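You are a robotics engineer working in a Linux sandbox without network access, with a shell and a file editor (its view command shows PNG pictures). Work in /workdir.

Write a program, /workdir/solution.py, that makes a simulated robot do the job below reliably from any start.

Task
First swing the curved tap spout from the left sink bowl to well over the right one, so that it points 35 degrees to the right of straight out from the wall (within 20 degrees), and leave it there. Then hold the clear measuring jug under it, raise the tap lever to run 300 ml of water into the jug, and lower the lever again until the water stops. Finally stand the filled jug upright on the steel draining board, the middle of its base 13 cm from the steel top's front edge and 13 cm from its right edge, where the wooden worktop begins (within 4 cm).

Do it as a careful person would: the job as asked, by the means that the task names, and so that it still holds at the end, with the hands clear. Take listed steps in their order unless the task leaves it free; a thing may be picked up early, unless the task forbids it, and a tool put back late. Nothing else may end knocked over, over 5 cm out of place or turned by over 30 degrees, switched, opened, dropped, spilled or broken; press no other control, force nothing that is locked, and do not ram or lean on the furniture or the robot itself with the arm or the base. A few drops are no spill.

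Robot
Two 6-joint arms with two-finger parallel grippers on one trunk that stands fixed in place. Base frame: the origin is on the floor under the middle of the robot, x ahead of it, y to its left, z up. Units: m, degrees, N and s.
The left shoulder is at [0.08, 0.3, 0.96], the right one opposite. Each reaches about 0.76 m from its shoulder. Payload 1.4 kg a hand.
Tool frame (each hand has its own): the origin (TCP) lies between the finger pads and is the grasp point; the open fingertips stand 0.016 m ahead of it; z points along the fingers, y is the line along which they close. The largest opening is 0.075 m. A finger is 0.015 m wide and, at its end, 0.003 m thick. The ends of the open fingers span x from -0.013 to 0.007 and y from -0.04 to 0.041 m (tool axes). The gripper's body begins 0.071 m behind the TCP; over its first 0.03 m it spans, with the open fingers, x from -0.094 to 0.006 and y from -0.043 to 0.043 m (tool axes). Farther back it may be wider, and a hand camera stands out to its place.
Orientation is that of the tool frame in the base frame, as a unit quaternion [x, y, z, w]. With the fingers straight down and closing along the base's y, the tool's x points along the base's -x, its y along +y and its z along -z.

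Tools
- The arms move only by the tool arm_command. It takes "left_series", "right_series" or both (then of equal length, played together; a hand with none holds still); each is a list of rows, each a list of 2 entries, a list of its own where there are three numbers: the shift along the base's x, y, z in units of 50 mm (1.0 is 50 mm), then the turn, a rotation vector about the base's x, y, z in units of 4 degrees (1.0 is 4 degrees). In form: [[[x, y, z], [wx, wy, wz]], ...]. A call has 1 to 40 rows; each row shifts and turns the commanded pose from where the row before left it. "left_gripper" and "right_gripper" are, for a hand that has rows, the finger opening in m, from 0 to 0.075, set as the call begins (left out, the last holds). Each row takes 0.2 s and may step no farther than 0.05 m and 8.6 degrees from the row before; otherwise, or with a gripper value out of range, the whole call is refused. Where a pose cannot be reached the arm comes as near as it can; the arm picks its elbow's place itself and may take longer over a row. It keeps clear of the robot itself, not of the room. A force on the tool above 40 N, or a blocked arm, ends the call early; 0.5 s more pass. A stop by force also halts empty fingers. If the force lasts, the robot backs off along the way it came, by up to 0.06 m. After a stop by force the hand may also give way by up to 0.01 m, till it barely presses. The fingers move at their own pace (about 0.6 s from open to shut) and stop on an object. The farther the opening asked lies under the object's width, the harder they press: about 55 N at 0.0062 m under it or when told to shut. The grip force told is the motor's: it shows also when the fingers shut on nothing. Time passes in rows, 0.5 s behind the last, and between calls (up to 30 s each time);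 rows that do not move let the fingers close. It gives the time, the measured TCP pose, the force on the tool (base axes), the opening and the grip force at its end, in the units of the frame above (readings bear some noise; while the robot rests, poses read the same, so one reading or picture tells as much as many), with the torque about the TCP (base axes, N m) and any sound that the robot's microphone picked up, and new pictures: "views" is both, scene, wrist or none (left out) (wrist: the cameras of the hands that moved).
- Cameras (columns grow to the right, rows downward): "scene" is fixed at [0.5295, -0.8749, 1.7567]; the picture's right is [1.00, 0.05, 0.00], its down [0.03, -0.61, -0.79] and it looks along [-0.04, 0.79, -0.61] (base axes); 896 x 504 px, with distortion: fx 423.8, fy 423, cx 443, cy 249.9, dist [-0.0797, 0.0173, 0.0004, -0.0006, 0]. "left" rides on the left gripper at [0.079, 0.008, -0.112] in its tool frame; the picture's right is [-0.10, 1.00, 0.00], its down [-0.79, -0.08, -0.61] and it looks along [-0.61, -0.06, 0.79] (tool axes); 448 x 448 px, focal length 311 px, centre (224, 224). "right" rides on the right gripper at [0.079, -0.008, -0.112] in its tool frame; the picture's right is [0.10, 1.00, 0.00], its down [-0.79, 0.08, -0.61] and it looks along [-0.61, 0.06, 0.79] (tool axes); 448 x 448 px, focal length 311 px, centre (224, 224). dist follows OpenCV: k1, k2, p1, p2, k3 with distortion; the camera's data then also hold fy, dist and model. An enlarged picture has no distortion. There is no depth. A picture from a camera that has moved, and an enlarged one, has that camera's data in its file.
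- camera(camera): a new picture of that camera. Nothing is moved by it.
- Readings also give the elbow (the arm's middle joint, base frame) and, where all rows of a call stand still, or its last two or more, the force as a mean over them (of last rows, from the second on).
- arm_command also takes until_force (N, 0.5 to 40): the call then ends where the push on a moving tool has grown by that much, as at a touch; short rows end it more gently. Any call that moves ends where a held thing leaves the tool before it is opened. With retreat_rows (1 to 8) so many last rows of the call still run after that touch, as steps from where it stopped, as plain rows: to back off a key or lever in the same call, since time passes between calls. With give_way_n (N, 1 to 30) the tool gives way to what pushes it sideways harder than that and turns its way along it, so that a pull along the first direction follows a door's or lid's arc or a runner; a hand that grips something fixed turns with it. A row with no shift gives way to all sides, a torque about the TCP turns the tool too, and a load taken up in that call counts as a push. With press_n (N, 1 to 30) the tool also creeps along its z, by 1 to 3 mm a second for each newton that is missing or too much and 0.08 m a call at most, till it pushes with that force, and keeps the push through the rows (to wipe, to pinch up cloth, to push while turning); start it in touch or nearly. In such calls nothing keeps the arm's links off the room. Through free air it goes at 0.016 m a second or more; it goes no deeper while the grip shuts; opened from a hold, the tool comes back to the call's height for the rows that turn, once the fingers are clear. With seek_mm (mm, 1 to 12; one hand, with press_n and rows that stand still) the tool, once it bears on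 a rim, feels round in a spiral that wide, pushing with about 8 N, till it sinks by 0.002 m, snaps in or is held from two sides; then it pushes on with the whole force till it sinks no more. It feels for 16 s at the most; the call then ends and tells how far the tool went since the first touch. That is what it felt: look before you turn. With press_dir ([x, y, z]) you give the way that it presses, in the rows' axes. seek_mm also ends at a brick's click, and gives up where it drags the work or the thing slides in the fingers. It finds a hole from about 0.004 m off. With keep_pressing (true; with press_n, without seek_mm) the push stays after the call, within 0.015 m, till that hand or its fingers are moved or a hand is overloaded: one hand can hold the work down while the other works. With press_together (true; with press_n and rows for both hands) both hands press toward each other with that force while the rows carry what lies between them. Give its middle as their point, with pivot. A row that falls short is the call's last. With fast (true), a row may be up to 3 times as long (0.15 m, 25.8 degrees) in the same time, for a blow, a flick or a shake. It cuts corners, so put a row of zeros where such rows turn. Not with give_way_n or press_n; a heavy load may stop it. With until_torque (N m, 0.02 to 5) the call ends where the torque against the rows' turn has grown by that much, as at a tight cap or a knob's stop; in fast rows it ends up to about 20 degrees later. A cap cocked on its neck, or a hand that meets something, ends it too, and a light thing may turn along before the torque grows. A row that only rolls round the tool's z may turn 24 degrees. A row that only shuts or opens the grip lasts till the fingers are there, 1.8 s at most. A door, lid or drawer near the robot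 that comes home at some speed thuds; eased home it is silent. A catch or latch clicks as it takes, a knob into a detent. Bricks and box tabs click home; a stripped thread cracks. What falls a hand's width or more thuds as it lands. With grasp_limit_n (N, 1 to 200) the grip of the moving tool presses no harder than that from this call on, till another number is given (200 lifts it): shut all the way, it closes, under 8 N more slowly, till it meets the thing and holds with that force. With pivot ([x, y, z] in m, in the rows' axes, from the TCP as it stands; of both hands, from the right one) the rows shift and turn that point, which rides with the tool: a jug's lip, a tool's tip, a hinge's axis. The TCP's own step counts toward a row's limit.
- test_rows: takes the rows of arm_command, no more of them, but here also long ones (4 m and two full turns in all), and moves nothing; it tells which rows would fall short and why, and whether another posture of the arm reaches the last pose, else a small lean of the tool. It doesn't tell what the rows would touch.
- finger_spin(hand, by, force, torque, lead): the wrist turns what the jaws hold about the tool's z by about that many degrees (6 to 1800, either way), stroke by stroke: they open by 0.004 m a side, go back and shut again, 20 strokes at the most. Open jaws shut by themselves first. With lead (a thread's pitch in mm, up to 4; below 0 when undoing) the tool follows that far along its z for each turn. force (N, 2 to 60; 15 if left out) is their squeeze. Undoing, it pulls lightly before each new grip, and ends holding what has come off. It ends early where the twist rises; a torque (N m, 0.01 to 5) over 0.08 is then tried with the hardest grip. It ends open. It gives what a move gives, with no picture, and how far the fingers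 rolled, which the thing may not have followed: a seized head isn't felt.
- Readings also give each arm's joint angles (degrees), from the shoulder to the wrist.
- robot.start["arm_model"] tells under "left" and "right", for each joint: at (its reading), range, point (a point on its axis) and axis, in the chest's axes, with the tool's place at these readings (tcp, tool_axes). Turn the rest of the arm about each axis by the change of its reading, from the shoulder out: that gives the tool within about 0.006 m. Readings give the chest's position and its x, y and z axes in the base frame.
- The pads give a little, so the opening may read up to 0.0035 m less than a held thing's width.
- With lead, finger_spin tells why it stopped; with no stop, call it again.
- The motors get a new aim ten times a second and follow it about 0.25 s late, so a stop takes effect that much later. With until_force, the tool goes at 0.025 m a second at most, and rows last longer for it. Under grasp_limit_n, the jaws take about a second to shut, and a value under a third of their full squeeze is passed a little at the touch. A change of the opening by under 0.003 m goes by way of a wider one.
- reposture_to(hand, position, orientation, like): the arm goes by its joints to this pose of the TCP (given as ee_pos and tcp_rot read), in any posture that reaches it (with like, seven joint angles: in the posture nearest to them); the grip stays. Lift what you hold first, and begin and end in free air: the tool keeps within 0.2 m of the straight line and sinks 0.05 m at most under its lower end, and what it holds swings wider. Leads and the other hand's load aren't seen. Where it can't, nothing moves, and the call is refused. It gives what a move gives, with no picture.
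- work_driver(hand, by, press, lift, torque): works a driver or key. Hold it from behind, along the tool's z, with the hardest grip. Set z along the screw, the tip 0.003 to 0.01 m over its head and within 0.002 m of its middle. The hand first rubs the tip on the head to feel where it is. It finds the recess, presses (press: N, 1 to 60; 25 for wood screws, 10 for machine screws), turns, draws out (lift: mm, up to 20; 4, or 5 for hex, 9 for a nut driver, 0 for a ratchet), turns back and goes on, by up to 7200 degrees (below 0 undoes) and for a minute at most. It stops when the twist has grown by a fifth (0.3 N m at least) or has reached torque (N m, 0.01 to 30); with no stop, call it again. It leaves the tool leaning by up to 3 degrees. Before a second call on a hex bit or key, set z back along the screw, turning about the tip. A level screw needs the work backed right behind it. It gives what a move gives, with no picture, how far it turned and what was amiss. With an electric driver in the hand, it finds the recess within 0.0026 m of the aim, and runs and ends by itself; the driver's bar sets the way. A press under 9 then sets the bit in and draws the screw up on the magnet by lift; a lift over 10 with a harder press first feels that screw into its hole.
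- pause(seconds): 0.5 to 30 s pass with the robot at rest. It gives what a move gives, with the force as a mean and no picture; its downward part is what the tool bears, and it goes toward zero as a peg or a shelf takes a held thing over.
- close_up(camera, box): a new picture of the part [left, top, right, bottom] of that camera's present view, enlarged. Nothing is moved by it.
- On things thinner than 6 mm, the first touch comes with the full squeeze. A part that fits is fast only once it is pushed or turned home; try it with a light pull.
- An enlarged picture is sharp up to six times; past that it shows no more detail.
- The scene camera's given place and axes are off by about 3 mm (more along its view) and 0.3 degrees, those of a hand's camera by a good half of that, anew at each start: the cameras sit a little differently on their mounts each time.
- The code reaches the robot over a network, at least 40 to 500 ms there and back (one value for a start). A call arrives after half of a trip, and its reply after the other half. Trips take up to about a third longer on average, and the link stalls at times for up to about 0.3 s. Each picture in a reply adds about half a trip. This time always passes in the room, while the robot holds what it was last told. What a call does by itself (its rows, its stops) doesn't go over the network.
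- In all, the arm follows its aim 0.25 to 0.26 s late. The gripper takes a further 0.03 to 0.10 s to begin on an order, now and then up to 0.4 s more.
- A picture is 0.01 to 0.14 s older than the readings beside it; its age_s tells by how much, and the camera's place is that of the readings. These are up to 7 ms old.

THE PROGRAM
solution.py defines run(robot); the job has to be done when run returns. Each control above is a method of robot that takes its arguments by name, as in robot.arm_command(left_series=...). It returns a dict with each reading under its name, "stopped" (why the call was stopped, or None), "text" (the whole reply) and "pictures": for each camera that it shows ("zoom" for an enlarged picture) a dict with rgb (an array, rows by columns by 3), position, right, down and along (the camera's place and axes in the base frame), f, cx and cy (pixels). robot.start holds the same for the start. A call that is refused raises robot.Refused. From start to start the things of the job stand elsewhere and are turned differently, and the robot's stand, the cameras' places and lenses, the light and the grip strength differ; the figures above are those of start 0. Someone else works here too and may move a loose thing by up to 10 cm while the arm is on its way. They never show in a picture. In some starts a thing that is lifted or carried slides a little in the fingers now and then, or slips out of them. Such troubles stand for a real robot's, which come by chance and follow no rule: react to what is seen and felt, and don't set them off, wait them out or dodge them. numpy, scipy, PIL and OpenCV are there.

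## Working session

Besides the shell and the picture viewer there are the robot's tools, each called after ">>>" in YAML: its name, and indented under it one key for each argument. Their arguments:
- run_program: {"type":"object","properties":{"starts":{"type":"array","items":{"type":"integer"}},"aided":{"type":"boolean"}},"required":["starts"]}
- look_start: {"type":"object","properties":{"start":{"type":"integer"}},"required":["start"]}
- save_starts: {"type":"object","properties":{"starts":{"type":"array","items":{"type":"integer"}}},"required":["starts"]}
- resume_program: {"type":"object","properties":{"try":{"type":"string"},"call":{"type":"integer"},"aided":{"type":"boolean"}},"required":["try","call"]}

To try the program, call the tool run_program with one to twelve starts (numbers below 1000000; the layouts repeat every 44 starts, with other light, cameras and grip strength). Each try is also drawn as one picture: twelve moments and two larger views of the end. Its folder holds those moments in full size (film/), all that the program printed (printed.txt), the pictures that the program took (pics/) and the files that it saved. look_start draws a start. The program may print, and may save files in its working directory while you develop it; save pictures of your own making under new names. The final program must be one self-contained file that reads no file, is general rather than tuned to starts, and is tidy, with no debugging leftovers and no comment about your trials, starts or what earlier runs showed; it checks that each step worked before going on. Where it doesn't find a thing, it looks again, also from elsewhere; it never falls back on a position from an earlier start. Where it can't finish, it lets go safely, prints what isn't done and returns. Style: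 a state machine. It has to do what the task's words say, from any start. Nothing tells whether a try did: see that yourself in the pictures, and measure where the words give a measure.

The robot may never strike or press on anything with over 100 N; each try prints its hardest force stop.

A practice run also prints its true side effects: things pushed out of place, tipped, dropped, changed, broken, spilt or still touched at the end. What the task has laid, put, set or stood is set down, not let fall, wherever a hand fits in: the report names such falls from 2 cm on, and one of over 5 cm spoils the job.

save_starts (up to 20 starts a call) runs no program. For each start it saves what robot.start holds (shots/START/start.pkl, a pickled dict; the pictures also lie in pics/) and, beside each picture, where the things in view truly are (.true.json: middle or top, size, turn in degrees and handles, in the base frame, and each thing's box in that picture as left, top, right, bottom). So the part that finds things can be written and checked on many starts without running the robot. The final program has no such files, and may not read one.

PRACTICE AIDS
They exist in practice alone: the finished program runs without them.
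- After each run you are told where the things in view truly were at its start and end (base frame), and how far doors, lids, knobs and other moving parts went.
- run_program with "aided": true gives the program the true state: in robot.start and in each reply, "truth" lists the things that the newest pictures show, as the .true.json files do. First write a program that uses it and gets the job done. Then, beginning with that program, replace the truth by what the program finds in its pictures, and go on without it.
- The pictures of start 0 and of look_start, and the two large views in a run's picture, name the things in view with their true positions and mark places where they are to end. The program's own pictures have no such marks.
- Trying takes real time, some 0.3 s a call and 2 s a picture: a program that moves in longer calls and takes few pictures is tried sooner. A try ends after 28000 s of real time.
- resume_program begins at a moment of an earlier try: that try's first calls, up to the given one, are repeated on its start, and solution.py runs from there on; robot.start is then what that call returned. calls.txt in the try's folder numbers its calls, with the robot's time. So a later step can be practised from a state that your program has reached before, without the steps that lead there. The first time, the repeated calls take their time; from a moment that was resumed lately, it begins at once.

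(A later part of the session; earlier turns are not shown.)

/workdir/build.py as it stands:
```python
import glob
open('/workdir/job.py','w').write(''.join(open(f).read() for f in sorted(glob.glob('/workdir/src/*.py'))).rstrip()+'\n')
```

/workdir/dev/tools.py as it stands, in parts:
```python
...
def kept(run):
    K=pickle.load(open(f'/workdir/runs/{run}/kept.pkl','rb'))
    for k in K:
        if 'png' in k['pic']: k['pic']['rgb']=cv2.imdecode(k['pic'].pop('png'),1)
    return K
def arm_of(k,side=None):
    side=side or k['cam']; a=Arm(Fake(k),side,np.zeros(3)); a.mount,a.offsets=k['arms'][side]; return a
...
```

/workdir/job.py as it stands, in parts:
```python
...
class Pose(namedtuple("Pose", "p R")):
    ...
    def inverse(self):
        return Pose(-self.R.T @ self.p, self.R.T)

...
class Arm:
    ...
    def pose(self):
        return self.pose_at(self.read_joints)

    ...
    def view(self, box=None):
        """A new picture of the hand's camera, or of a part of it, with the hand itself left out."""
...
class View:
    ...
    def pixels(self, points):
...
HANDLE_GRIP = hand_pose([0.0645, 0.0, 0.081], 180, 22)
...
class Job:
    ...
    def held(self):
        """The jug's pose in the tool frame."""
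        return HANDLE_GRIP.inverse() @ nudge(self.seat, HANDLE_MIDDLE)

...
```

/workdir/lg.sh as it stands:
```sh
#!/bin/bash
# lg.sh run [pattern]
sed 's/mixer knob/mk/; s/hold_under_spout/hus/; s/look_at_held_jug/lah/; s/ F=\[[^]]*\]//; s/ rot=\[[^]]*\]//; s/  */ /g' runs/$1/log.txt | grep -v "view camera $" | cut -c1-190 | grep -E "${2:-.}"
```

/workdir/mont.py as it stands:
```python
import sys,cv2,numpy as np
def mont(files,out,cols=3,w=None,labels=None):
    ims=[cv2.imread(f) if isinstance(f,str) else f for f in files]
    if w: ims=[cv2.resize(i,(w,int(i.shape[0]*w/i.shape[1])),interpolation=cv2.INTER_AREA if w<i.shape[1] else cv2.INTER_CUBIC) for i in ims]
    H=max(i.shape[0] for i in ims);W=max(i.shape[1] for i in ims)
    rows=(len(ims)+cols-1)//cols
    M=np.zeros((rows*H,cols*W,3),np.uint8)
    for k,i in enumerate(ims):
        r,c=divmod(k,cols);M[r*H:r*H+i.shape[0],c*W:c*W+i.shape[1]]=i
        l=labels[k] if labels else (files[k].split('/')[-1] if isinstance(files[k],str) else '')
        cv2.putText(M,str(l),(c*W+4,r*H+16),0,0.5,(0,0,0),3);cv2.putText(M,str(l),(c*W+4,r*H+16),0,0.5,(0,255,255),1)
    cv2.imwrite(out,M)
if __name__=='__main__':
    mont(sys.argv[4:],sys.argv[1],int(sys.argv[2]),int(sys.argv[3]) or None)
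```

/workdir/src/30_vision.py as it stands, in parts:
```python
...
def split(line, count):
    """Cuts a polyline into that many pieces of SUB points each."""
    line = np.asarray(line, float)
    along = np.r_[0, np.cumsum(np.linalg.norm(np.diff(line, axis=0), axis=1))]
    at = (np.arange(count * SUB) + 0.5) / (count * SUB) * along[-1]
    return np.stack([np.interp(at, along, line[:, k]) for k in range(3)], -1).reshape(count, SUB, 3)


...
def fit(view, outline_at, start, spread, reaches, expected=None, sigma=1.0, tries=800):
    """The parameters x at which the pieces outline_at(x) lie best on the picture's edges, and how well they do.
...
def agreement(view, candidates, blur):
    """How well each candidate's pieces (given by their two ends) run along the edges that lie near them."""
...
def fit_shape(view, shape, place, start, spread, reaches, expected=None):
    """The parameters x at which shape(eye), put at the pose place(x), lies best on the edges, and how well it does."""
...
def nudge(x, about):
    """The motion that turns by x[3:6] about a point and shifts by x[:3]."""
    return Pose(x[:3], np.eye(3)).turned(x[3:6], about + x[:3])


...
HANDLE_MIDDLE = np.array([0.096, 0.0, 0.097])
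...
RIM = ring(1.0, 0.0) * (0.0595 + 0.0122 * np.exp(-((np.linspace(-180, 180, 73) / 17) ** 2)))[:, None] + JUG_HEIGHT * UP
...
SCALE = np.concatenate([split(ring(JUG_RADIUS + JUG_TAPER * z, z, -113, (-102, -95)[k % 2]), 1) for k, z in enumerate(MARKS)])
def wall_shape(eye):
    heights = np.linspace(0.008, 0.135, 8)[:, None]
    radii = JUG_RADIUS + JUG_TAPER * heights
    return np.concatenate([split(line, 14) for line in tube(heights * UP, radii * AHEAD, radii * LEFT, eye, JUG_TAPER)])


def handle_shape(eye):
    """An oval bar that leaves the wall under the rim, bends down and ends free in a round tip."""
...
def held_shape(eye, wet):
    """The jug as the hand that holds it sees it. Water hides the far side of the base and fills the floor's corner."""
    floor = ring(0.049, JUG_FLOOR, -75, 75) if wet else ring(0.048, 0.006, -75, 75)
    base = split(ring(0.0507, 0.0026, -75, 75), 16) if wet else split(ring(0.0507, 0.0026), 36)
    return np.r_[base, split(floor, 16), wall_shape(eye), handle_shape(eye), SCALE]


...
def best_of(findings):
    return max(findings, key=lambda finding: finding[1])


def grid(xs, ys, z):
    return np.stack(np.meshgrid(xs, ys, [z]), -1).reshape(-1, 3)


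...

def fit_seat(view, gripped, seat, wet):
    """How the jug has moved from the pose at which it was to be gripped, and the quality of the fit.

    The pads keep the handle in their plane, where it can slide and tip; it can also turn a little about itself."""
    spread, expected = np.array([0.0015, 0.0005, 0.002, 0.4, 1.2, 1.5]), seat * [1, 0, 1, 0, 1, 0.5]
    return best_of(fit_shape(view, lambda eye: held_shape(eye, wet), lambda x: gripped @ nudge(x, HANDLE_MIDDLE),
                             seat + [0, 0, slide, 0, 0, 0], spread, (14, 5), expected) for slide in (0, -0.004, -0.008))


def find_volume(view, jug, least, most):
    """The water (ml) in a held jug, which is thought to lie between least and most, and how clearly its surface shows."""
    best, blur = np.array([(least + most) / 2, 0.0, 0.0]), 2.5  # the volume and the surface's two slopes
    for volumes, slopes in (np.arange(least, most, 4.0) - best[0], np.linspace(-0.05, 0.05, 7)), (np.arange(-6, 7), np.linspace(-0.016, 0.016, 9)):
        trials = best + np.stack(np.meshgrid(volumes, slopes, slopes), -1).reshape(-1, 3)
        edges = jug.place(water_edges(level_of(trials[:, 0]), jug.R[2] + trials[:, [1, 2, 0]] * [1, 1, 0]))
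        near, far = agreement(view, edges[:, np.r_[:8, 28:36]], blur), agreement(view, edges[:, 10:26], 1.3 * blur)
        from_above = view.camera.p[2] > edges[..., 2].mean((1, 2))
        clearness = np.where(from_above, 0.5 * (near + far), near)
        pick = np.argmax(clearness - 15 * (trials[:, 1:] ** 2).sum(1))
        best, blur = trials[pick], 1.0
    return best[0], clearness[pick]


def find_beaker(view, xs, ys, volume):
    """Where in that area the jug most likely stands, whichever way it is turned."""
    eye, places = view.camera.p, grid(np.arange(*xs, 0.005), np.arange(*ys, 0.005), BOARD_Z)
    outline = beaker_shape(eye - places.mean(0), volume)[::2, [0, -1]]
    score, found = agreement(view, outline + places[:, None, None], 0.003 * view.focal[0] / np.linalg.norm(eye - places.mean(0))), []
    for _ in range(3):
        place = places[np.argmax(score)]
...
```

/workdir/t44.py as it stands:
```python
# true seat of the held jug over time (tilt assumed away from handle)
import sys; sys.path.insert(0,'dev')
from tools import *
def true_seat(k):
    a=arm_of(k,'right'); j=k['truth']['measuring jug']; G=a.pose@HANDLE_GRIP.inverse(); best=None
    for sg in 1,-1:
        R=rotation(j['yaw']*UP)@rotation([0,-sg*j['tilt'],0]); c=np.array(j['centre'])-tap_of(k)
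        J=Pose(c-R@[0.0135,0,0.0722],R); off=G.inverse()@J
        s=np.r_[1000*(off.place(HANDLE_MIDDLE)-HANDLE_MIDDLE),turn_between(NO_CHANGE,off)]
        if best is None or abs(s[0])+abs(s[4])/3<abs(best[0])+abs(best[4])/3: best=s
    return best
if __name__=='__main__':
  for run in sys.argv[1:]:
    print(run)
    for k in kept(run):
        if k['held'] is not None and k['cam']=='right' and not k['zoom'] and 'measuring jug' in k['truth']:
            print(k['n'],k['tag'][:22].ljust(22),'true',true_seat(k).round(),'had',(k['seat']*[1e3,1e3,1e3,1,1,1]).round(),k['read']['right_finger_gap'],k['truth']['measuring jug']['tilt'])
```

```bash
cd /workdir && python3 - <<'EOF'
s=open('t44.py').read()
s=s.replace("if best is None or abs(s[0])+abs(s[4])/3<abs(best[0])+abs(best[4])/3: best=s","if best is None or (j['tilt']<5 and abs(s[4]-k['seat'][4])<abs(best[4]-k['seat'][4])): best=s")
open('t44.py','w').write(s)
EOF
python3 t44.py 030_start12 030_start20; ./lg.sh 030_start20 | sed -n '/take_jug\/glide/,/leave_lever/p'
```

```text
030_start12
41 take_jug/see_held_jug/ true [-3.  4. -2.  0.  0.  0.] had [-4.  0. -2.  0.  0.  0.] 0.0183 0
43 hold_under_spout/see_h true [ -4.   2. -14.   0.  -9.  -1.] had [-5.  0. -6.  0.  1. -0.] 0.0191 10
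45 hold_under_spout/see_h true [ -4.   4. -17.   0. -11.  -1.] had [-5.  0. -6.  0.  1. -0.] 0.019 11
48 hold_under_spout/see_h true [ -7.   1. -15.   0. -12.   0.] had [-5.  0. -6.  0.  1. -0.] 0.0191 9
61 fill/see_water/view    true [ -7.   2. -13.   0. -12.   0.] had [-5.  0. -6.  0.  1. -0.] 0.0189 10
64 fill/see_water/view    true [ -7.   2. -13.   0. -12.   0.] had [-5.  0. -6.  0.  1. -0.] 0.0189 10
68 fill/see_water/view    true [ -8.   2. -14.   0. -12.   0.] had [-5.  0. -6.  0.  1. -0.] 0.0189 13
71 fill/see_water/view    true [ -8.   2. -15.  -0. -12.   0.] had [-5.  0. -6.  0.  1. -0.] 0.019 13
75 fill/see_water/view    true [ -8.   2. -14.  -0. -12.   0.] had [-5.  0. -6.  0.  1. -0.] 0.0192 14
79 fill/see_water/view    true [ -8.   2. -16.  -0. -12.   0.] had [-5.  0. -6.  0.  1. -0.] 0.0193 18
83 fill/see_water/view    true [ -8.   2. -16.  -0. -13.   0.] had [-5.  0. -6.  0.  1. -0.] 0.0193 19
90 leave_lever/see_water/ true [ -7.   2. -16.  -0. -12.   0.] had [-5.  0. -6.  0.  1. -0.] 0.0193 19
111 stand_jug/see_held_jug true [ -9.   1. -18.   0. -22.   0.] had [-5.  0. -6.  0.  1. -0.] 0.0196 37
113 stand_jug/see_held_jug true [ -2.  -3. -12.   3. -21.   1.] had [-5.  0. -6.  0.  1. -0.] 0.0196 34
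030_start20
27 take_jug/see_held_jug/ true [-7.  2.  4.  0.  1. -2.] had [-4.  0.  3.  0.  1.  0.] 0.0183 0
29 hold_under_spout/see_h true [-6.  1. -0.  2.  3. -2.] had [-6.  0.  3.  1.  2. -1.] 0.0183 2
31 hold_under_spout/see_h true [-4. -1. -0. -0.  3. -1.] had [-7.  0.  2.  0.  2. -2.] 0.0183 2
34 hold_under_spout/see_h true [-7. -5. -2.  1.  4. -1.] had [-7. -0.  0.  1.  3. -1.] 0.0183 2
47 fill/see_water/view    true [-8. -2.  5.  1. -1. -1.] had [-8. -0.  1.  0.  2. -2.] 0.0182 4
51 fill/see_water/view    true [-11.  -2.   3.   1.  -8.  -1.] had [-8.  0.  3.  0.  0. -1.] 0.0186 13
55 fill/see_water/view    true [-11.  -2.   4.   1.  -9.  -1.] had [-10.  -0.   3.   0.  -8.  -1.] 0.0185 15
62 leave_lever/see_water/ true [-11.  -2.   3.   1.  -9.  -1.] had [-10.  -0.   3.   0.  -8.  -1.] 0.0185 16
67 stand_jug/see_held_jug true [-11.   0.   5.   0. -10.  -1.] had [-12.   0.   4.   0.  -9.  -1.] 0.0185 12
69 stand_jug/see_held_jug true [-13.  -5.   7.   1. -10.   0.] had [-12.   0.   3.   0.  -9.  -1.] 0.0185 12
#25 t=90.9 take_jug/glide r at=[-0.32 -0.554 0.977] err=[ 0 -3 -1] dq=[ 0.2 -0.7 1.3 -0.8] gap=0.0749 
#26 t=92.7 take_jug/set_grip r at=[-0.321 -0.553 0.974] err=[-1 -1 -4] dq=[ 0.3 0. 0.4 -0.5] gap=0.0183 
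#27 take_jug/see_held_jug/look/view camera TRUE jug [-0.262 -0.513] yaw -144.0 tilt 0 foot 0.897 spout 33.9 lever 0.0 mk 0.0
 > look right 0.18 [-1. -1. -0.] [ 0.1 0.2 -0.2]
 > seat 0.12 [-5.9 0.3 2.9 0.5 1.6 -1.2]
#28 t=97.9 take_jug/carry/glide r at=[-0.321 -0.553 1.002] err=[ -3 -2 -17] dq=[ 1.8 0.3 1.2 -1. ] gap=0.0183 
#29 hus/see_held_jug/look/view camera TRUE jug [-0.261 -0.513] yaw -144.0 tilt 2 foot 0.921 spout 33.9 lever 0.0 mk 0.0
 > look right 0.19 [-0. -1. -1.] [ 0.1 0.1 -0.2]
 > seat 0.12 [-7.4 0.3 2.3 0.1 1.8 -1.7]
#30 t=106.9 hus/carry/glide r at=[-0.304 -0.188 1.01 ] err=[ -9 -5 -20] dq=[0.2 1.2 2.6 0.7] gap=0.0183 
#31 hus/see_held_jug/look/view camera TRUE jug [-0.243 -0.153] yaw -150.0 tilt 2 foot 0.93 spout 33.9 lever 0.0 mk 0.0
 > look right 0.21 [-1. -1. 0.] [-0.6 -0. 0. ]
 > seat 0.23 [-7.3 -0.1 0.3 0.5 2.6 -1.4]
#32 t=115.0 hus/carry/glide r at=[-0.185 -0.127 1.001] err=[ -7 -3 -18] dq=[0.1 1.3 1.9 0. ] gap=0.0183 
#33 t=116.3 hus/carry/settle r at=[-0.184 -0.127 0.995] err=[ -7 -3 -17] dq=[0. 1.5 1.3 0.2] gap=0.0183 
#34 hus/see_held_jug/look/view camera TRUE jug [-0.123 -0.088] yaw -151.0 tilt 2 foot 0.912 spout 33.9 lever 0.0 mk 0.0
 > look right 0.21 [-1. 2. -1.] [-0.3 -0. 0.2]
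 > seat 0.22 [-8.5 -0.2 1.1 0.3 1.9 -1.5]
 > under [-1. 3. -0.] 0.003272639175967202
#35 t=120.2 grip_lever/swing l at=[-0.234 0.092 1.095] err=[-2 -2 -1] dq=[-0.3 0.3 0.3 0. ] gap=0.05 
#36 t=123.1 grip_lever/glide l at=[-0.156 0.081 1.055] err=[-2 0 -1] dq=[-0.5 0.2 1. 0.2] gap=0.05 
#37 grip_lever/look/view camera TRUE jug [-0.123 -0.088] yaw -151.0 tilt 2 foot 0.913 spout 33.9 lever 0.0 mk 0.0
 > look left 0.29 [ 2. 2. -1.] [-0.1 0.1 0. ]
#38 t=126.8 grip_lever/glide l at=[-0.066 0.068 1.032] err=[-2 0 6] dq=[-0.8 0.5 -0.1 0. ] gap=0.05 
#39 grip_lever/look/view camera TRUE jug [-0.123 -0.088] yaw -151.0 tilt 2 foot 0.913 spout 33.9 lever 0.0 mk 0.0
 > look left 0.26 [2. 2. 0.] [0.1 0.1 0.1]
#40 t=132.9 grip_lever/glide l at=[0.005 0.059 1.024] err=[-1 1 8] dq=[-0.6 -0.2 0.3 0.1] gap=0.05 
#41 grip_lever/look/view camera TRUE jug [-0.122 -0.088] yaw -151.0 tilt 2 foot 0.912 spout 33.9 lever 0.0 mk 0.0
 > look left 0.2 [-0. 3. -0.] [ 0.3 0.6 -0.1]
#42 t=143.0 grip_lever/settle l at=[0.005 0.06 1.014] err=[0 3 7] dq=[-0.5 -0.7 1.4 0. ] gap=0.05 
#43 t=144.7 grip_lever/set_grip l at=[0.005 0.059 1.016] err=[0 2 9] dq=[-0.5 -0.8 1. -0.2] gap=0.009 
#44 t=146.6 fill/turn_lever l at=[0.008 0.078 1.014] err=[2 3 9] dq=[ 0. -1.3 0.2 0.8] gap=0.009 
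#45 t=148.6 fill/turn_lever l at=[0.007 0.058 1.017] err=[2 4 9] dq=[-0.2 -0.5 -0.5 1. ] gap=0.0091 
 > dosed 92 1.0
#46 fill/see_water pause 
#47 fill/see_water/view camera TRUE jug [-0.124 -0.09 ] yaw -151.0 tilt 4 foot 0.905 spout 33.9 lever -0.0 mk -0.9
 > seat 0.24 [-9.5 0.1 2.1 0.4 0.4 -1.1]
#48 fill/see_water/view close_up TRUE jug [-0.124 -0.09 ] yaw -151.0 tilt 4 foot 0.905 spout 33.9 lever -0.0 mk -1.0
 > seat 0.22 [-8. 0.2 2.9 0.3 0.2 -1.2]
 > water 95.0 0.58 expected 92
#49 t=159.3 fill/turn_lever l at=[0.007 0.058 1.016] err=[2 4 9] dq=[-0.1 -0.8 -0.2 0.6] gap=0.0091 
 > dosed 221 1.03
#50 fill/see_water pause 
#51 fill/see_water/view camera TRUE jug [-0.13 -0.093] yaw -151.0 tilt 13 foot 0.873 spout 33.9 lever -0.0 mk -1.1
 > seat 0.21 [-7.9 0.1 2.3 0.3 -6.7 -0.9]
#52 fill/see_water/view close_up TRUE jug [-0.13 -0.093] yaw -151.0 tilt 13 foot 0.872 spout 33.9 lever -0.0 mk -1.1
 > seat 0.21 [-9.9 -0.2 3.2 0.1 -7.6 -1. ]
 > water 227.0 0.51 expected 227
#53 t=168.3 fill/turn_lever l at=[0.007 0.058 1.016] err=[2 4 9] dq=[-0.2 -0.8 -0.1 1. ] gap=0.009 
 > dosed 289 1.02
#54 fill/see_water pause 
#55 fill/see_water/view camera TRUE jug [-0.133 -0.095] yaw -151.0 tilt 15 foot 0.861 spout 33.9 lever -0.0 mk -1.0
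 > seat 0.23 [-9.9 0.1 2.3 0.2 -7.7 -1.1]
#56 fill/see_water/view close_up TRUE jug [-0.133 -0.095] yaw -151.0 tilt 15 foot 0.861 spout 33.9 lever -0.0 mk -1.0
 > seat 0.23 [-9.9 -0. 2.7 0.1 -7.8 -1.1]
 > water 301.0 0.44 expected 297
#57 t=174.4 leave_lever/turn_lever l at=[0.007 0.058 1.017] err=[ 2 4 10] dq=[-0.2 -1.1 0.5 0.9] gap=0.009 
```

```bash
cd /workdir && ./lg.sh 030_start20 | sed -n '/leave_spout/,$p' | grep -v "> look"; ./lg.sh 030_start13 | sed -n '/leave_spout/,$p' | grep -v "> look"; cat t39.py
```

```text
#64 t=194.4 leave_spout/swing l at=[-0.404 0.228 1.164] err=[ 2 -1 -3] dq=[ 0.6 0. -0.1 0.1] gap=0.0503 
#65 t=198.4 leave_spout/swing r at=[-0.284 -0.178 1.032] err=[-12 -8 -59] dq=[2.8 0.8 7.5 0. ] gap=0.0185 
#66 t=200.0 leave_spout/carry/glide r at=[-0.285 -0.178 1.032] err=[-14 -8 -60] dq=[ 2.6 1.4 7.2 -0. ] gap=0.0185 
#67 stand_jug/see_held_jug/look/view camera TRUE jug [-0.224 -0.145] yaw -151.0 tilt 12 foot 0.923 spout 33.9 lever -0.0 mk -1.1
 > seat 0.18 [-11.8 0.1 2.6 0.2 -9. -1.1]
#68 t=209.0 stand_jug/carry/glide r at=[-0.393 -0.512 1.036] err=[-10 4 -38] dq=[1.9 1.5 4.7 2.1] gap=0.0185 
#69 stand_jug/see_held_jug/look/view camera TRUE jug [-0.334 -0.552] yaw 142.0 tilt 12 foot 0.928 spout 33.9 lever -0.0 mk -1.1
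 > seat 0.15 [-9.9 0.1 4. 0.5 -9.3 -0.6]
#70 t=216.1 stand_jug/carry/glide r at=[-0.407 -0.502 1.001] err=[-10 1 -35] dq=[1. 0.6 7.3 2.3] gap=0.0185 
#71 t=220.7 stand_jug/glide r at=[-0.41 -0.503 0.979] err=[-1 -1 2] dq=[-0.2 -0.2 0.4 -0.3] gap=0.0185 
#72 t=222.5 let_go/set_grip r at=[-0.41 -0.503 0.979] err=[ 0 -1 1] dq=[-0.1 -0.2 0.3 0. ] gap=0.075 
#73 t=230.3 let_go/glide r at=[-0.448 -0.474 1.061] err=[ 0 -1 -1] dq=[-0.1 0.5 -0.5 -0.4] gap=0.075 
#74 t=232.8 inspect_jug/swing r at=[-0.508 -0.502 1.126] err=[ 1 -1 -4] dq=[-0.2 1.1 -0.8 -0.3] gap=0.075 
#75 inspect_jug/see_jug/look/view camera TRUE jug [-0.356 -0.547] yaw 141.0 tilt 0 foot 0.897 spout 33.9 lever -0.0 mk -1.1
#76 inspect_jug/see_jug/view close_up TRUE jug [-0.356 -0.547] yaw 141.0 tilt 0 foot 0.897 spout 33.9 lever -0.0 mk -1.1
 > see jug 0.2 [-0.356 -0.547 0.897] 141
#77 t=239.9 clear_hands/swing r at=[-0.411 -0.372 1.161] err=[-1 -1 2] dq=[-0. -0.6 0.7 0.4] gap=0.075 
real 421 cpu 83
#79 t=217.6 leave_spout/swing l at=[-0.404 0.228 1.157] err=[ 4 0 -4] dq=[ 0.6 0.5 -0.8 -0.1] gap=0.0496 
#80 t=220.9 leave_spout/swing r at=[-0.282 -0.179 1.035] err=[-12 -9 -51] dq=[ 2.4 1.8 5. -0.3] gap=0.0184 
#81 t=222.4 leave_spout/carry/glide r at=[-0.282 -0.178 1.034] err=[-13 -8 -52] dq=[ 2.5 1.6 5.2 -0.4] gap=0.0184 
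#82 stand_jug/see_held_jug/look/view camera TRUE jug [-0.223 -0.145] yaw -151.0 tilt 10 foot 0.927 spout 34.1 lever -0.0 mk -1.3
 > seat 0.24 [-6. -0.2 -4.4 -0.1 0.3 0.8]
#83 t=231.1 stand_jug/carry/glide r at=[-0.394 -0.513 1.036] err=[-13 7 -34] dq=[1.5 1.6 4.5 2.2] gap=0.0187 
#84 stand_jug/see_held_jug/look/view camera TRUE jug [-0.341 -0.553] yaw 141.0 tilt 15 foot 0.918 spout 34.1 lever -0.0 mk -1.3
 > seat 0.15 [-6.1 0.3 -3.1 0.1 -3.2 -0. ]
#85 t=237.5 stand_jug/carry/glide r at=[-0.408 -0.503 1.003] err=[-14 3 -36] dq=[1.3 1. 6.9 2.5] gap=0.0187 
#86 t=242.0 stand_jug/glide r at=[-0.41 -0.504 0.982] err=[-1 -1 -1] dq=[-0.2 0.1 0.2 -0. ] gap=0.0187 
#87 t=243.6 let_go/set_grip r at=[-0.41 -0.504 0.982] err=[-1 -1 -1] dq=[-0.1 0.1 0.2 -0. ] gap=0.0743 
#88 t=250.0 let_go/glide r at=[-0.45 -0.473 1.06 ] err=[-1 -1 -2] dq=[-0.3 0.7 -0.3 -0.5] gap=0.0743 
#89 t=252.2 inspect_jug/swing r at=[-0.508 -0.499 1.126] err=[ 1 1 -4] dq=[ 0.1 0.9 -0.6 -0.6] gap=0.0743 
#90 inspect_jug/see_jug/look/view camera TRUE jug [-0.354 -0.546] yaw 138.0 tilt 0 foot 0.897 spout 34.1 lever -0.0 mk -1.3
#91 inspect_jug/see_jug/view close_up TRUE jug [-0.354 -0.546] yaw 138.0 tilt 0 foot 0.897 spout 34.1 lever -0.0 mk -1.3
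 > see jug 0.22 [-0.356 -0.547 0.897] 139
#92 t=258.5 clear_hands/swing r at=[-0.411 -0.374 1.161] err=[-3 -3 1] dq=[-0.6 0.1 0.4 0.1] gap=0.0743 
real 441 cpu 88
import sys; sys.path.insert(0,'dev')
from tools import *
np.set_printoptions(precision=1)
class R: 
    start=pickle.load(open('shots/0/start.pkl','rb'))
for y0 in .077,.128,.178,.228,.328:
    J=Job(R); J.tap_arm,J.jug_arm=(Arm(J.link,s,np.array([.79,y0,0])) for s in('left','right')); a=J.jug_arm
    J.spout=35; J.seat=np.array([-.0045,0,0,0,0,0]); 
    print('y0',y0,[(off,round(J.handle_ease(upright(GOAL,a.bearing(GOAL)+180+off)))) for off in(-50,-45,-40,-20,0,20,40,45,50)])
    a.load=J.weight,J.held.place(.05*UP); u=J.under_spout(); o=a.order_for(u@J.held.inverse()); print('  under',u.p.round(3)*1000,o)
    J.volume=300; a.load=J.weight,J.held.place(.05*UP); a.told=o; jug=a.aim@J.held; print('  sunk',jug.p*1000,turn_between(u,jug),'mouth',1000*(jug.place(JUG_HEIGHT*UP)-J.outlet(35,0))[:2],a.sag(o+a.sag(o)))
    az=a.bearing(GOAL)+158
    for n,p in ('bowl',J.over_bowl()),('mid',J.over_bowl().towards(J.lifted(GOAL,az),.5)),('goal',J.lifted(GOAL,az)),('up',upright(GOAL,az)):
        P=p@J.held.inverse(); print('  ',n,a.order_for(P),a.sag(a.joints(P)),round(a.ease(P)))
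```

```bash
cd /workdir && python3 - <<'EOF'
p='src/30_vision.py'; s=open(p).read()
def rep(a,b,n=1):
    global s
    assert s.count(a)==n,(a,s.count(a))
    s=s.replace(a,b)
a=s.index('def fit_seat('); b=s.index('def find_volume(')
s=s[:a]+'''def fit_seat(view, gripped, seat, wet):
    """How the jug has moved from the pose at which it was to be gripped, and the quality of the fit.

    The pads keep the handle in their plane, where it can slide and tip; it can also turn a little about itself."""
    def place(x):
        return gripped @ nudge(x, HANDLE_MIDDLE)

    def fit_near(start):
        spread = np.array([0.0015, 0.0005, 0.002, 0.4, 1.2, 1.5])
        return fit_shape(view, lambda eye: held_shape(eye, wet), place, start, spread, (14, 5), start * [1, 0, 1, 0, 1, 0.5])

    slides, ends = [], []
    for tip in np.arange(-20, 5, 1.5):
        tipped = seat + [0.0003 * tip, 0, 0, 0, tip, 0]
        shape = place(tipped).place(held_shape(place(tipped).inverse().place(view.camera.p), wet)[:, [0, -1]])
        for shift in grid((-0.002, 0, 0.002), 0, 0) + grid(0, 0, np.arange(-0.026, 0.007, 0.0015))[:, None]:
            slides += [tipped + np.r_[step, 0, 0, 0] for step in shift]
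            ends += [shape + gripped.R @ step for step in shift]
    slides, score = np.array(slides), agreement(view, np.array(ends), 0.007 * view.focal[0])
    fits = [fit_near(seat)]
    for _ in range(3):
        start = slides[np.argmax(score)]
        score[(np.abs(slides - start) < [1, 1, 0.004, 1, 4, 1]).all(1)] = -1
        slid, quality = fit_near(start)
        fits.append((slid, quality - 0.01))
    return best_of(fits)


'''+s[b:]
rep("np.meshgrid(xs, ys, [z])","np.meshgrid(xs, ys, zs)")
rep("def grid(xs, ys, z):","def grid(xs, ys, zs):")
rep("return np.r_[base, split(floor, 16), wall_shape(eye), handle_shape(eye), SCALE]","return np.r_[base, split(floor, 16), split(RIM[18:55], 24), wall_shape(eye), handle_shape(eye), SCALE]")
open(p,'w').write(s)
EOF
python3 build.py; cat > t45.py <<'EOF'
# dataset of held views
import sys; sys.path.insert(0,'dev')
from tools import *
from t44 import true_seat
def one(run):
    out=[]; wet=False
    for k in kept(run):
        wet=wet or k['tag'].startswith('fill')
        if k['held'] is not None and k['cam']=='right' and 'measuring jug' in k['truth']:
            a=arm_of(k); v=a.view([0]*4 if k['zoom'] else None); v.tone=v.tone.astype(np.float16)
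            out.append(dict(run=run,n=k['n'],tag=k['tag'].split('/')[0],zoom=k['zoom'],view=v,gripped=a.pose@HANDLE_GRIP.inverse(),seat=k['seat'],true=true_seat(k),wet=wet,tilt=k['truth']['measuring jug']['tilt']))
    return out
if __name__=='__main__':
    old=pickle.load(open('dev/held.pkl','rb')) if os.path.exists('dev/held.pkl') else []
    runs=[r for r in sorted(os.listdir('runs')) if any(r.startswith(a) for a in sys.argv[1:]) and r not in {d['run'] for d in old}]
    D=old+sum(Pool(2).map(one,runs),[]); pickle.dump(D,open('dev/held.pkl','wb')); print(len(D))
EOF
cat > t46.py <<'EOF'
import sys; sys.path.insert(0,'dev')
from tools import *
D=[d for d in pickle.load(open('dev/held.pkl','rb')) if any(d['run'].startswith(a) for a in sys.argv[1:])]
S=np.array([1e3,1e3,1e3,1,1,1])
def one(d):
    v=d['view']; v.tone=v.tone.astype(np.float32); t=time.time()
    x,q=fit_seat(v,d['gripped'],d['seat'],d['wet']); v.tone=None
    return x*S,q,time.time()-t
R=Pool(2).map(one,D); np.set_printoptions(precision=0)
for d,(x,q,t) in zip(D,R): print(d['run'][4:],d['n'],d['tag'][:6],'Z' if d['zoom'] else ' ',f'{q:.2f}','fit',x[[0,2,4,5]].round(),'had',(d['seat']*S)[[0,2,4,5]].round(),'true',d['true'][[0,2,4,5]].round(),f'{t:.1f}')
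EOF
python3 t45.py 030 028; python3 t46.py 030_start12 030_start20 030_start13
```

```text
184
start12 41 take_j   0.15 fit [-4. -5.  1. -0.] had [-4. -2.  0.  0.] true [-3. -2.  0.  0.] 1.5
start12 43 hold_u   0.15 fit [ -5. -17.  -7.   0.] had [-5. -6.  1. -0.] true [ -4. -14.  -9.  -1.] 1.2
start12 45 hold_u   0.14 fit [ -9. -15.  -8.  -1.] had [-5. -6.  1. -0.] true [ -4. -17. -11.  -1.] 1.3
start12 48 hold_u   0.14 fit [ -8. -16. -10.   0.] had [-5. -6.  1. -0.] true [ -7. -15. -12.   0.] 1.4
start12 61 fill   0.16 fit [ -7. -16. -10.   0.] had [-5. -6.  1. -0.] true [ -7. -13. -12.   0.] 0.9
start12 62 fill Z 0.17 fit [ -6. -15. -10.   0.] had [-5. -6.  1. -0.] true [ -7. -13. -12.   0.] 0.6
start12 64 fill   0.15 fit [ -7. -16. -10.   0.] had [-5. -6.  1. -0.] true [ -7. -13. -12.   0.] 1.1
start12 65 fill Z 0.18 fit [ -6. -16. -10.   0.] had [-5. -6.  1. -0.] true [ -7. -13. -12.   0.] 1.1
start12 68 fill   0.13 fit [ -5. -16.  -7.   0.] had [-5. -6.  1. -0.] true [ -8. -14. -12.   0.] 1.3
start12 69 fill Z 0.11 fit [-10. -20.  -9.   1.] had [-5. -6.  1. -0.] true [ -8. -14. -12.   0.] 1.1
start12 71 fill   0.13 fit [ -5. -16.  -7.   1.] had [-5. -6.  1. -0.] true [ -8. -15. -12.   0.] 1.2
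start12 72 fill Z 0.10 fit [-10. -20. -10.   1.] had [-5. -6.  1. -0.] true [ -8. -15. -12.   0.] 1.0
start12 75 fill   0.14 fit [ -4. -16.  -5.   1.] had [-5. -6.  1. -0.] true [ -8. -14. -12.   0.] 0.9
start12 76 fill Z 0.13 fit [-11. -17. -11.   1.] had [-5. -6.  1. -0.] true [ -8. -15. -12.   0.] 0.7
start12 79 fill   0.16 fit [ -5. -15.  -9.  -0.] had [-5. -6.  1. -0.] true [ -8. -16. -12.   0.] 1.3
start12 80 fill Z 0.18 fit [ -5. -16. -10.  -0.] had [-5. -6.  1. -0.] true [ -8. -16. -12.   0.] 1.4
start12 83 fill   0.13 fit [ -9. -16. -14.   0.] had [-5. -6.  1. -0.] true [ -8. -16. -13.   0.] 1.6
start12 84 fill Z 0.17 fit [ -5. -16. -10.  -0.] had [-5. -6.  1. -0.] true [ -8. -16. -13.   0.] 1.3
start12 90 leave_   0.13 fit [ -9. -16. -14.  -0.] had [-5. -6.  1. -0.] true [ -7. -16. -12.   0.] 1.6
start12 91 leave_ Z 0.18 fit [ -6. -16. -11.  -0.] had [-5. -6.  1. -0.] true [ -7. -16. -12.   0.] 1.5
start12 111 stand_   0.12 fit [ -6. -24. -18.   1.] had [-5. -6.  1. -0.] true [ -9. -18. -22.   0.] 1.7
start12 113 stand_   0.10 fit [ -2. -12.   3.  -1.] had [-5. -6.  1. -0.] true [ -2. -12. -21.   1.] 1.5
start13 42 take_j   0.21 fit [-5. -4.  1.  1.] had [-4. -2. -0.  0.] true [-6. -2. -0.  1.] 1.9
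start13 44 hold_u   0.21 fit [-5. -5.  1.  1.] had [-5. -4.  1.  1.] true [-5. -3.  0.  1.] 1.6
start13 46 hold_u   0.21 fit [-5. -5.  1.  1.] had [-5. -4.  1.  1.] true [-3. -8.  3.  1.] 1.6
start13 49 hold_u   0.19 fit [-6. -5.  1.  0.] had [-5. -5.  1.  1.] true [-3. -9.  3.  1.] 1.6
start13 62 fill   0.23 fit [-6. -4.  1.  1.] had [-5. -5.  1.  0.] true [-5. -2.  0.  1.] 1.5
start13 63 fill Z 0.21 fit [-6. -4.  1.  1.] had [-6. -4.  1.  1.] true [-5. -2.  0.  1.] 1.6
start13 66 fill   0.24 fit [-5. -4.  1.  1.] had [-6. -4.  1.  1.] true [-4. -3.  0.  1.] 1.8
start13 67 fill Z 0.21 fit [-6. -4.  1.  1.] had [-5. -4.  1.  1.] true [-5. -2. -1.  1.] 1.6
start13 70 fill   0.25 fit [-6. -4.  0.  1.] had [-5. -4.  1.  1.] true [-5. -3. -0.  1.] 1.6
start13 71 fill Z 0.23 fit [-6. -4.  0.  1.] had [-6. -4.  0.  1.] true [-5. -4. -0.  1.] 1.5
start13 77 leave_   0.24 fit [-6. -4.  0.  1.] had [-6. -4.  0.  1.] true [-6. -3. -1.  1.] 1.3
start13 78 leave_ Z 0.23 fit [-6. -4.  0.  1.] had [-6. -4.  0.  1.] true [-6. -3. -1.  1.] 1.1
start13 82 stand_   0.23 fit [-6. -4.  0.  1.] had [-7. -4.  0.  1.] true [-6. -2. -1.  1.] 1.2
start13 84 stand_   0.16 fit [-6. -3. -3. -0.] had [-6. -4.  0.  1.] true [-9.  1. -5.  1.] 1.8
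start20 27 take_j   0.13 fit [-8.  2.  2. -2.] had [-4.  3.  1.  0.] true [-7.  4.  1. -2.] 1.9
start20 29 hold_u   0.12 fit [-8.  2.  2. -2.] had [-6.  3.  2. -1.] true [-6. -0.  3. -2.] 1.7
start20 31 hold_u   0.23 fit [-7.  0.  3. -1.] had [-7.  2.  2. -2.] true [-4. -0.  3. -1.] 1.2
start20 34 hold_u   0.21 fit [-8.  1.  2. -1.] had [-7.  0.  3. -1.] true [-7. -2.  4. -1.] 1.3
start20 47 fill   0.23 fit [-9.  2.  1. -1.] had [-8.  1.  2. -2.] true [-8.  5. -1. -1.] 1.1
start20 48 fill Z 0.22 fit [-8.  3.  0. -1.] had [-9.  2.  0. -1.] true [-8.  4. -1. -1.] 1.0
start20 51 fill   0.20 fit [-11.   2.  -7.  -1.] had [-8.  3.  0. -1.] true [-11.   3.  -8.  -1.] 1.3
start20 52 fill Z 0.21 fit [-10.   3.  -8.  -1.] had [-8.  2. -7. -1.] true [-11.   3.  -8.  -1.] 1.2
start20 55 fill   0.22 fit [-9.  2. -7. -1.] had [-10.   3.  -8.  -1.] true [-11.   4.  -9.  -1.] 1.2
start20 56 fill Z 0.22 fit [-10.   3.  -8.  -1.] had [-10.   2.  -8.  -1.] true [-11.   4.  -9.  -1.] 1.2
start20 62 leave_   0.21 fit [-9.  2. -8. -1.] had [-10.   3.  -8.  -1.] true [-11.   3.  -9.  -1.] 1.3
start20 63 leave_ Z 0.22 fit [-12.   4.  -9.  -1.] had [-10.   2.  -8.  -1.] true [-11.   3.  -9.  -1.] 1.1
start20 67 stand_   0.16 fit [-11.   3.  -9.  -1.] had [-12.   4.  -9.  -1.] true [-11.   5. -10.  -1.] 1.2
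start20 69 stand_   0.16 fit [-10.   4.  -9.  -1.] had [-12.   3.  -9.  -1.] true [-13.   7. -10.   0.] 1.3
```

```bash
cd /workdir && cat > t47.py <<'EOF'
import sys; sys.path.insert(0,'dev')
from tools import *
D=[d for d in pickle.load(open('dev/held.pkl','rb')) if not d['zoom']]
for d in D[0],D[40],D[80]:
  v=d['view']
  print(d['run'])
  for tip in 0,-5,-10,-15,-20:
    print(tip,[ v.pixels((d['gripped']@nudge(np.array([-.005+.0003*tip,0,z,0,tip,0]),HANDLE_MIDDLE)).place([[.05,0,0],[0,0,0],[-.05,0,0]]))[:,1].round().astype(int).tolist() for z in(.004,0,-.004,-.008,-.012,-.016)])
EOF
python3 t47.py
```

```text
028_start0
0 [[28, 56, 73], [17, 48, 67], [7, 41, 61], [-4, 33, 55], [-15, 25, 49], [-26, 17, 42]]
-5 [[12, 37, 51], [1, 29, 45], [-11, 21, 39], [-22, 13, 32], [-34, 4, 26], [-46, -4, 19]]
-10 [[-4, 17, 29], [-16, 8, 22], [-29, 0, 16], [-41, -9, 9], [-54, -18, 2], [-67, -27, -5]]
-15 [[-20, -4, 5], [-33, -13, -2], [-47, -23, -9], [-60, -32, -17], [-74, -42, -24], [-89, -52, -32]]
-20 [[-36, -26, -20], [-50, -36, -28], [-65, -46, -36], [-80, -57, -44], [-95, -68, -52], [-111, -78, -61]]
028_start5
0 [[29, 57, 73], [18, 49, 67], [8, 42, 61], [-3, 34, 55], [-14, 26, 49], [-25, 18, 43]]
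-5 [[13, 38, 52], [2, 30, 46], [-9, 22, 39], [-21, 13, 33], [-33, 5, 27], [-45, -3, 20]]
-10 [[-3, 18, 30], [-15, 9, 23], [-27, 1, 16], [-39, -8, 10], [-52, -17, 3], [-65, -26, -4]]
-15 [[-18, -3, 6], [-31, -12, -1], [-45, -21, -8], [-58, -31, -16], [-72, -41, -23], [-86, -50, -31]]
-20 [[-34, -24, -19], [-48, -35, -27], [-63, -45, -35], [-77, -55, -43], [-92, -66, -51], [-108, -77, -59]]
030_start13
0 [[28, 56, 73], [18, 49, 67], [7, 41, 61], [-3, 34, 55], [-14, 26, 49], [-25, 18, 43]]
-5 [[13, 37, 52], [2, 29, 45], [-10, 21, 39], [-21, 13, 33], [-33, 5, 26], [-45, -4, 20]]
-10 [[-3, 18, 30], [-15, 9, 23], [-27, 0, 16], [-40, -9, 9], [-53, -18, 2], [-66, -27, -5]]
-15 [[-19, -3, 6], [-32, -12, -1], [-45, -22, -9], [-59, -31, -16], [-73, -41, -24], [-87, -51, -31]]
-20 [[-34, -25, -20], [-49, -35, -27], [-63, -45, -35], [-78, -56, -43], [-93, -66, -52], [-109, -77, -60]]
```

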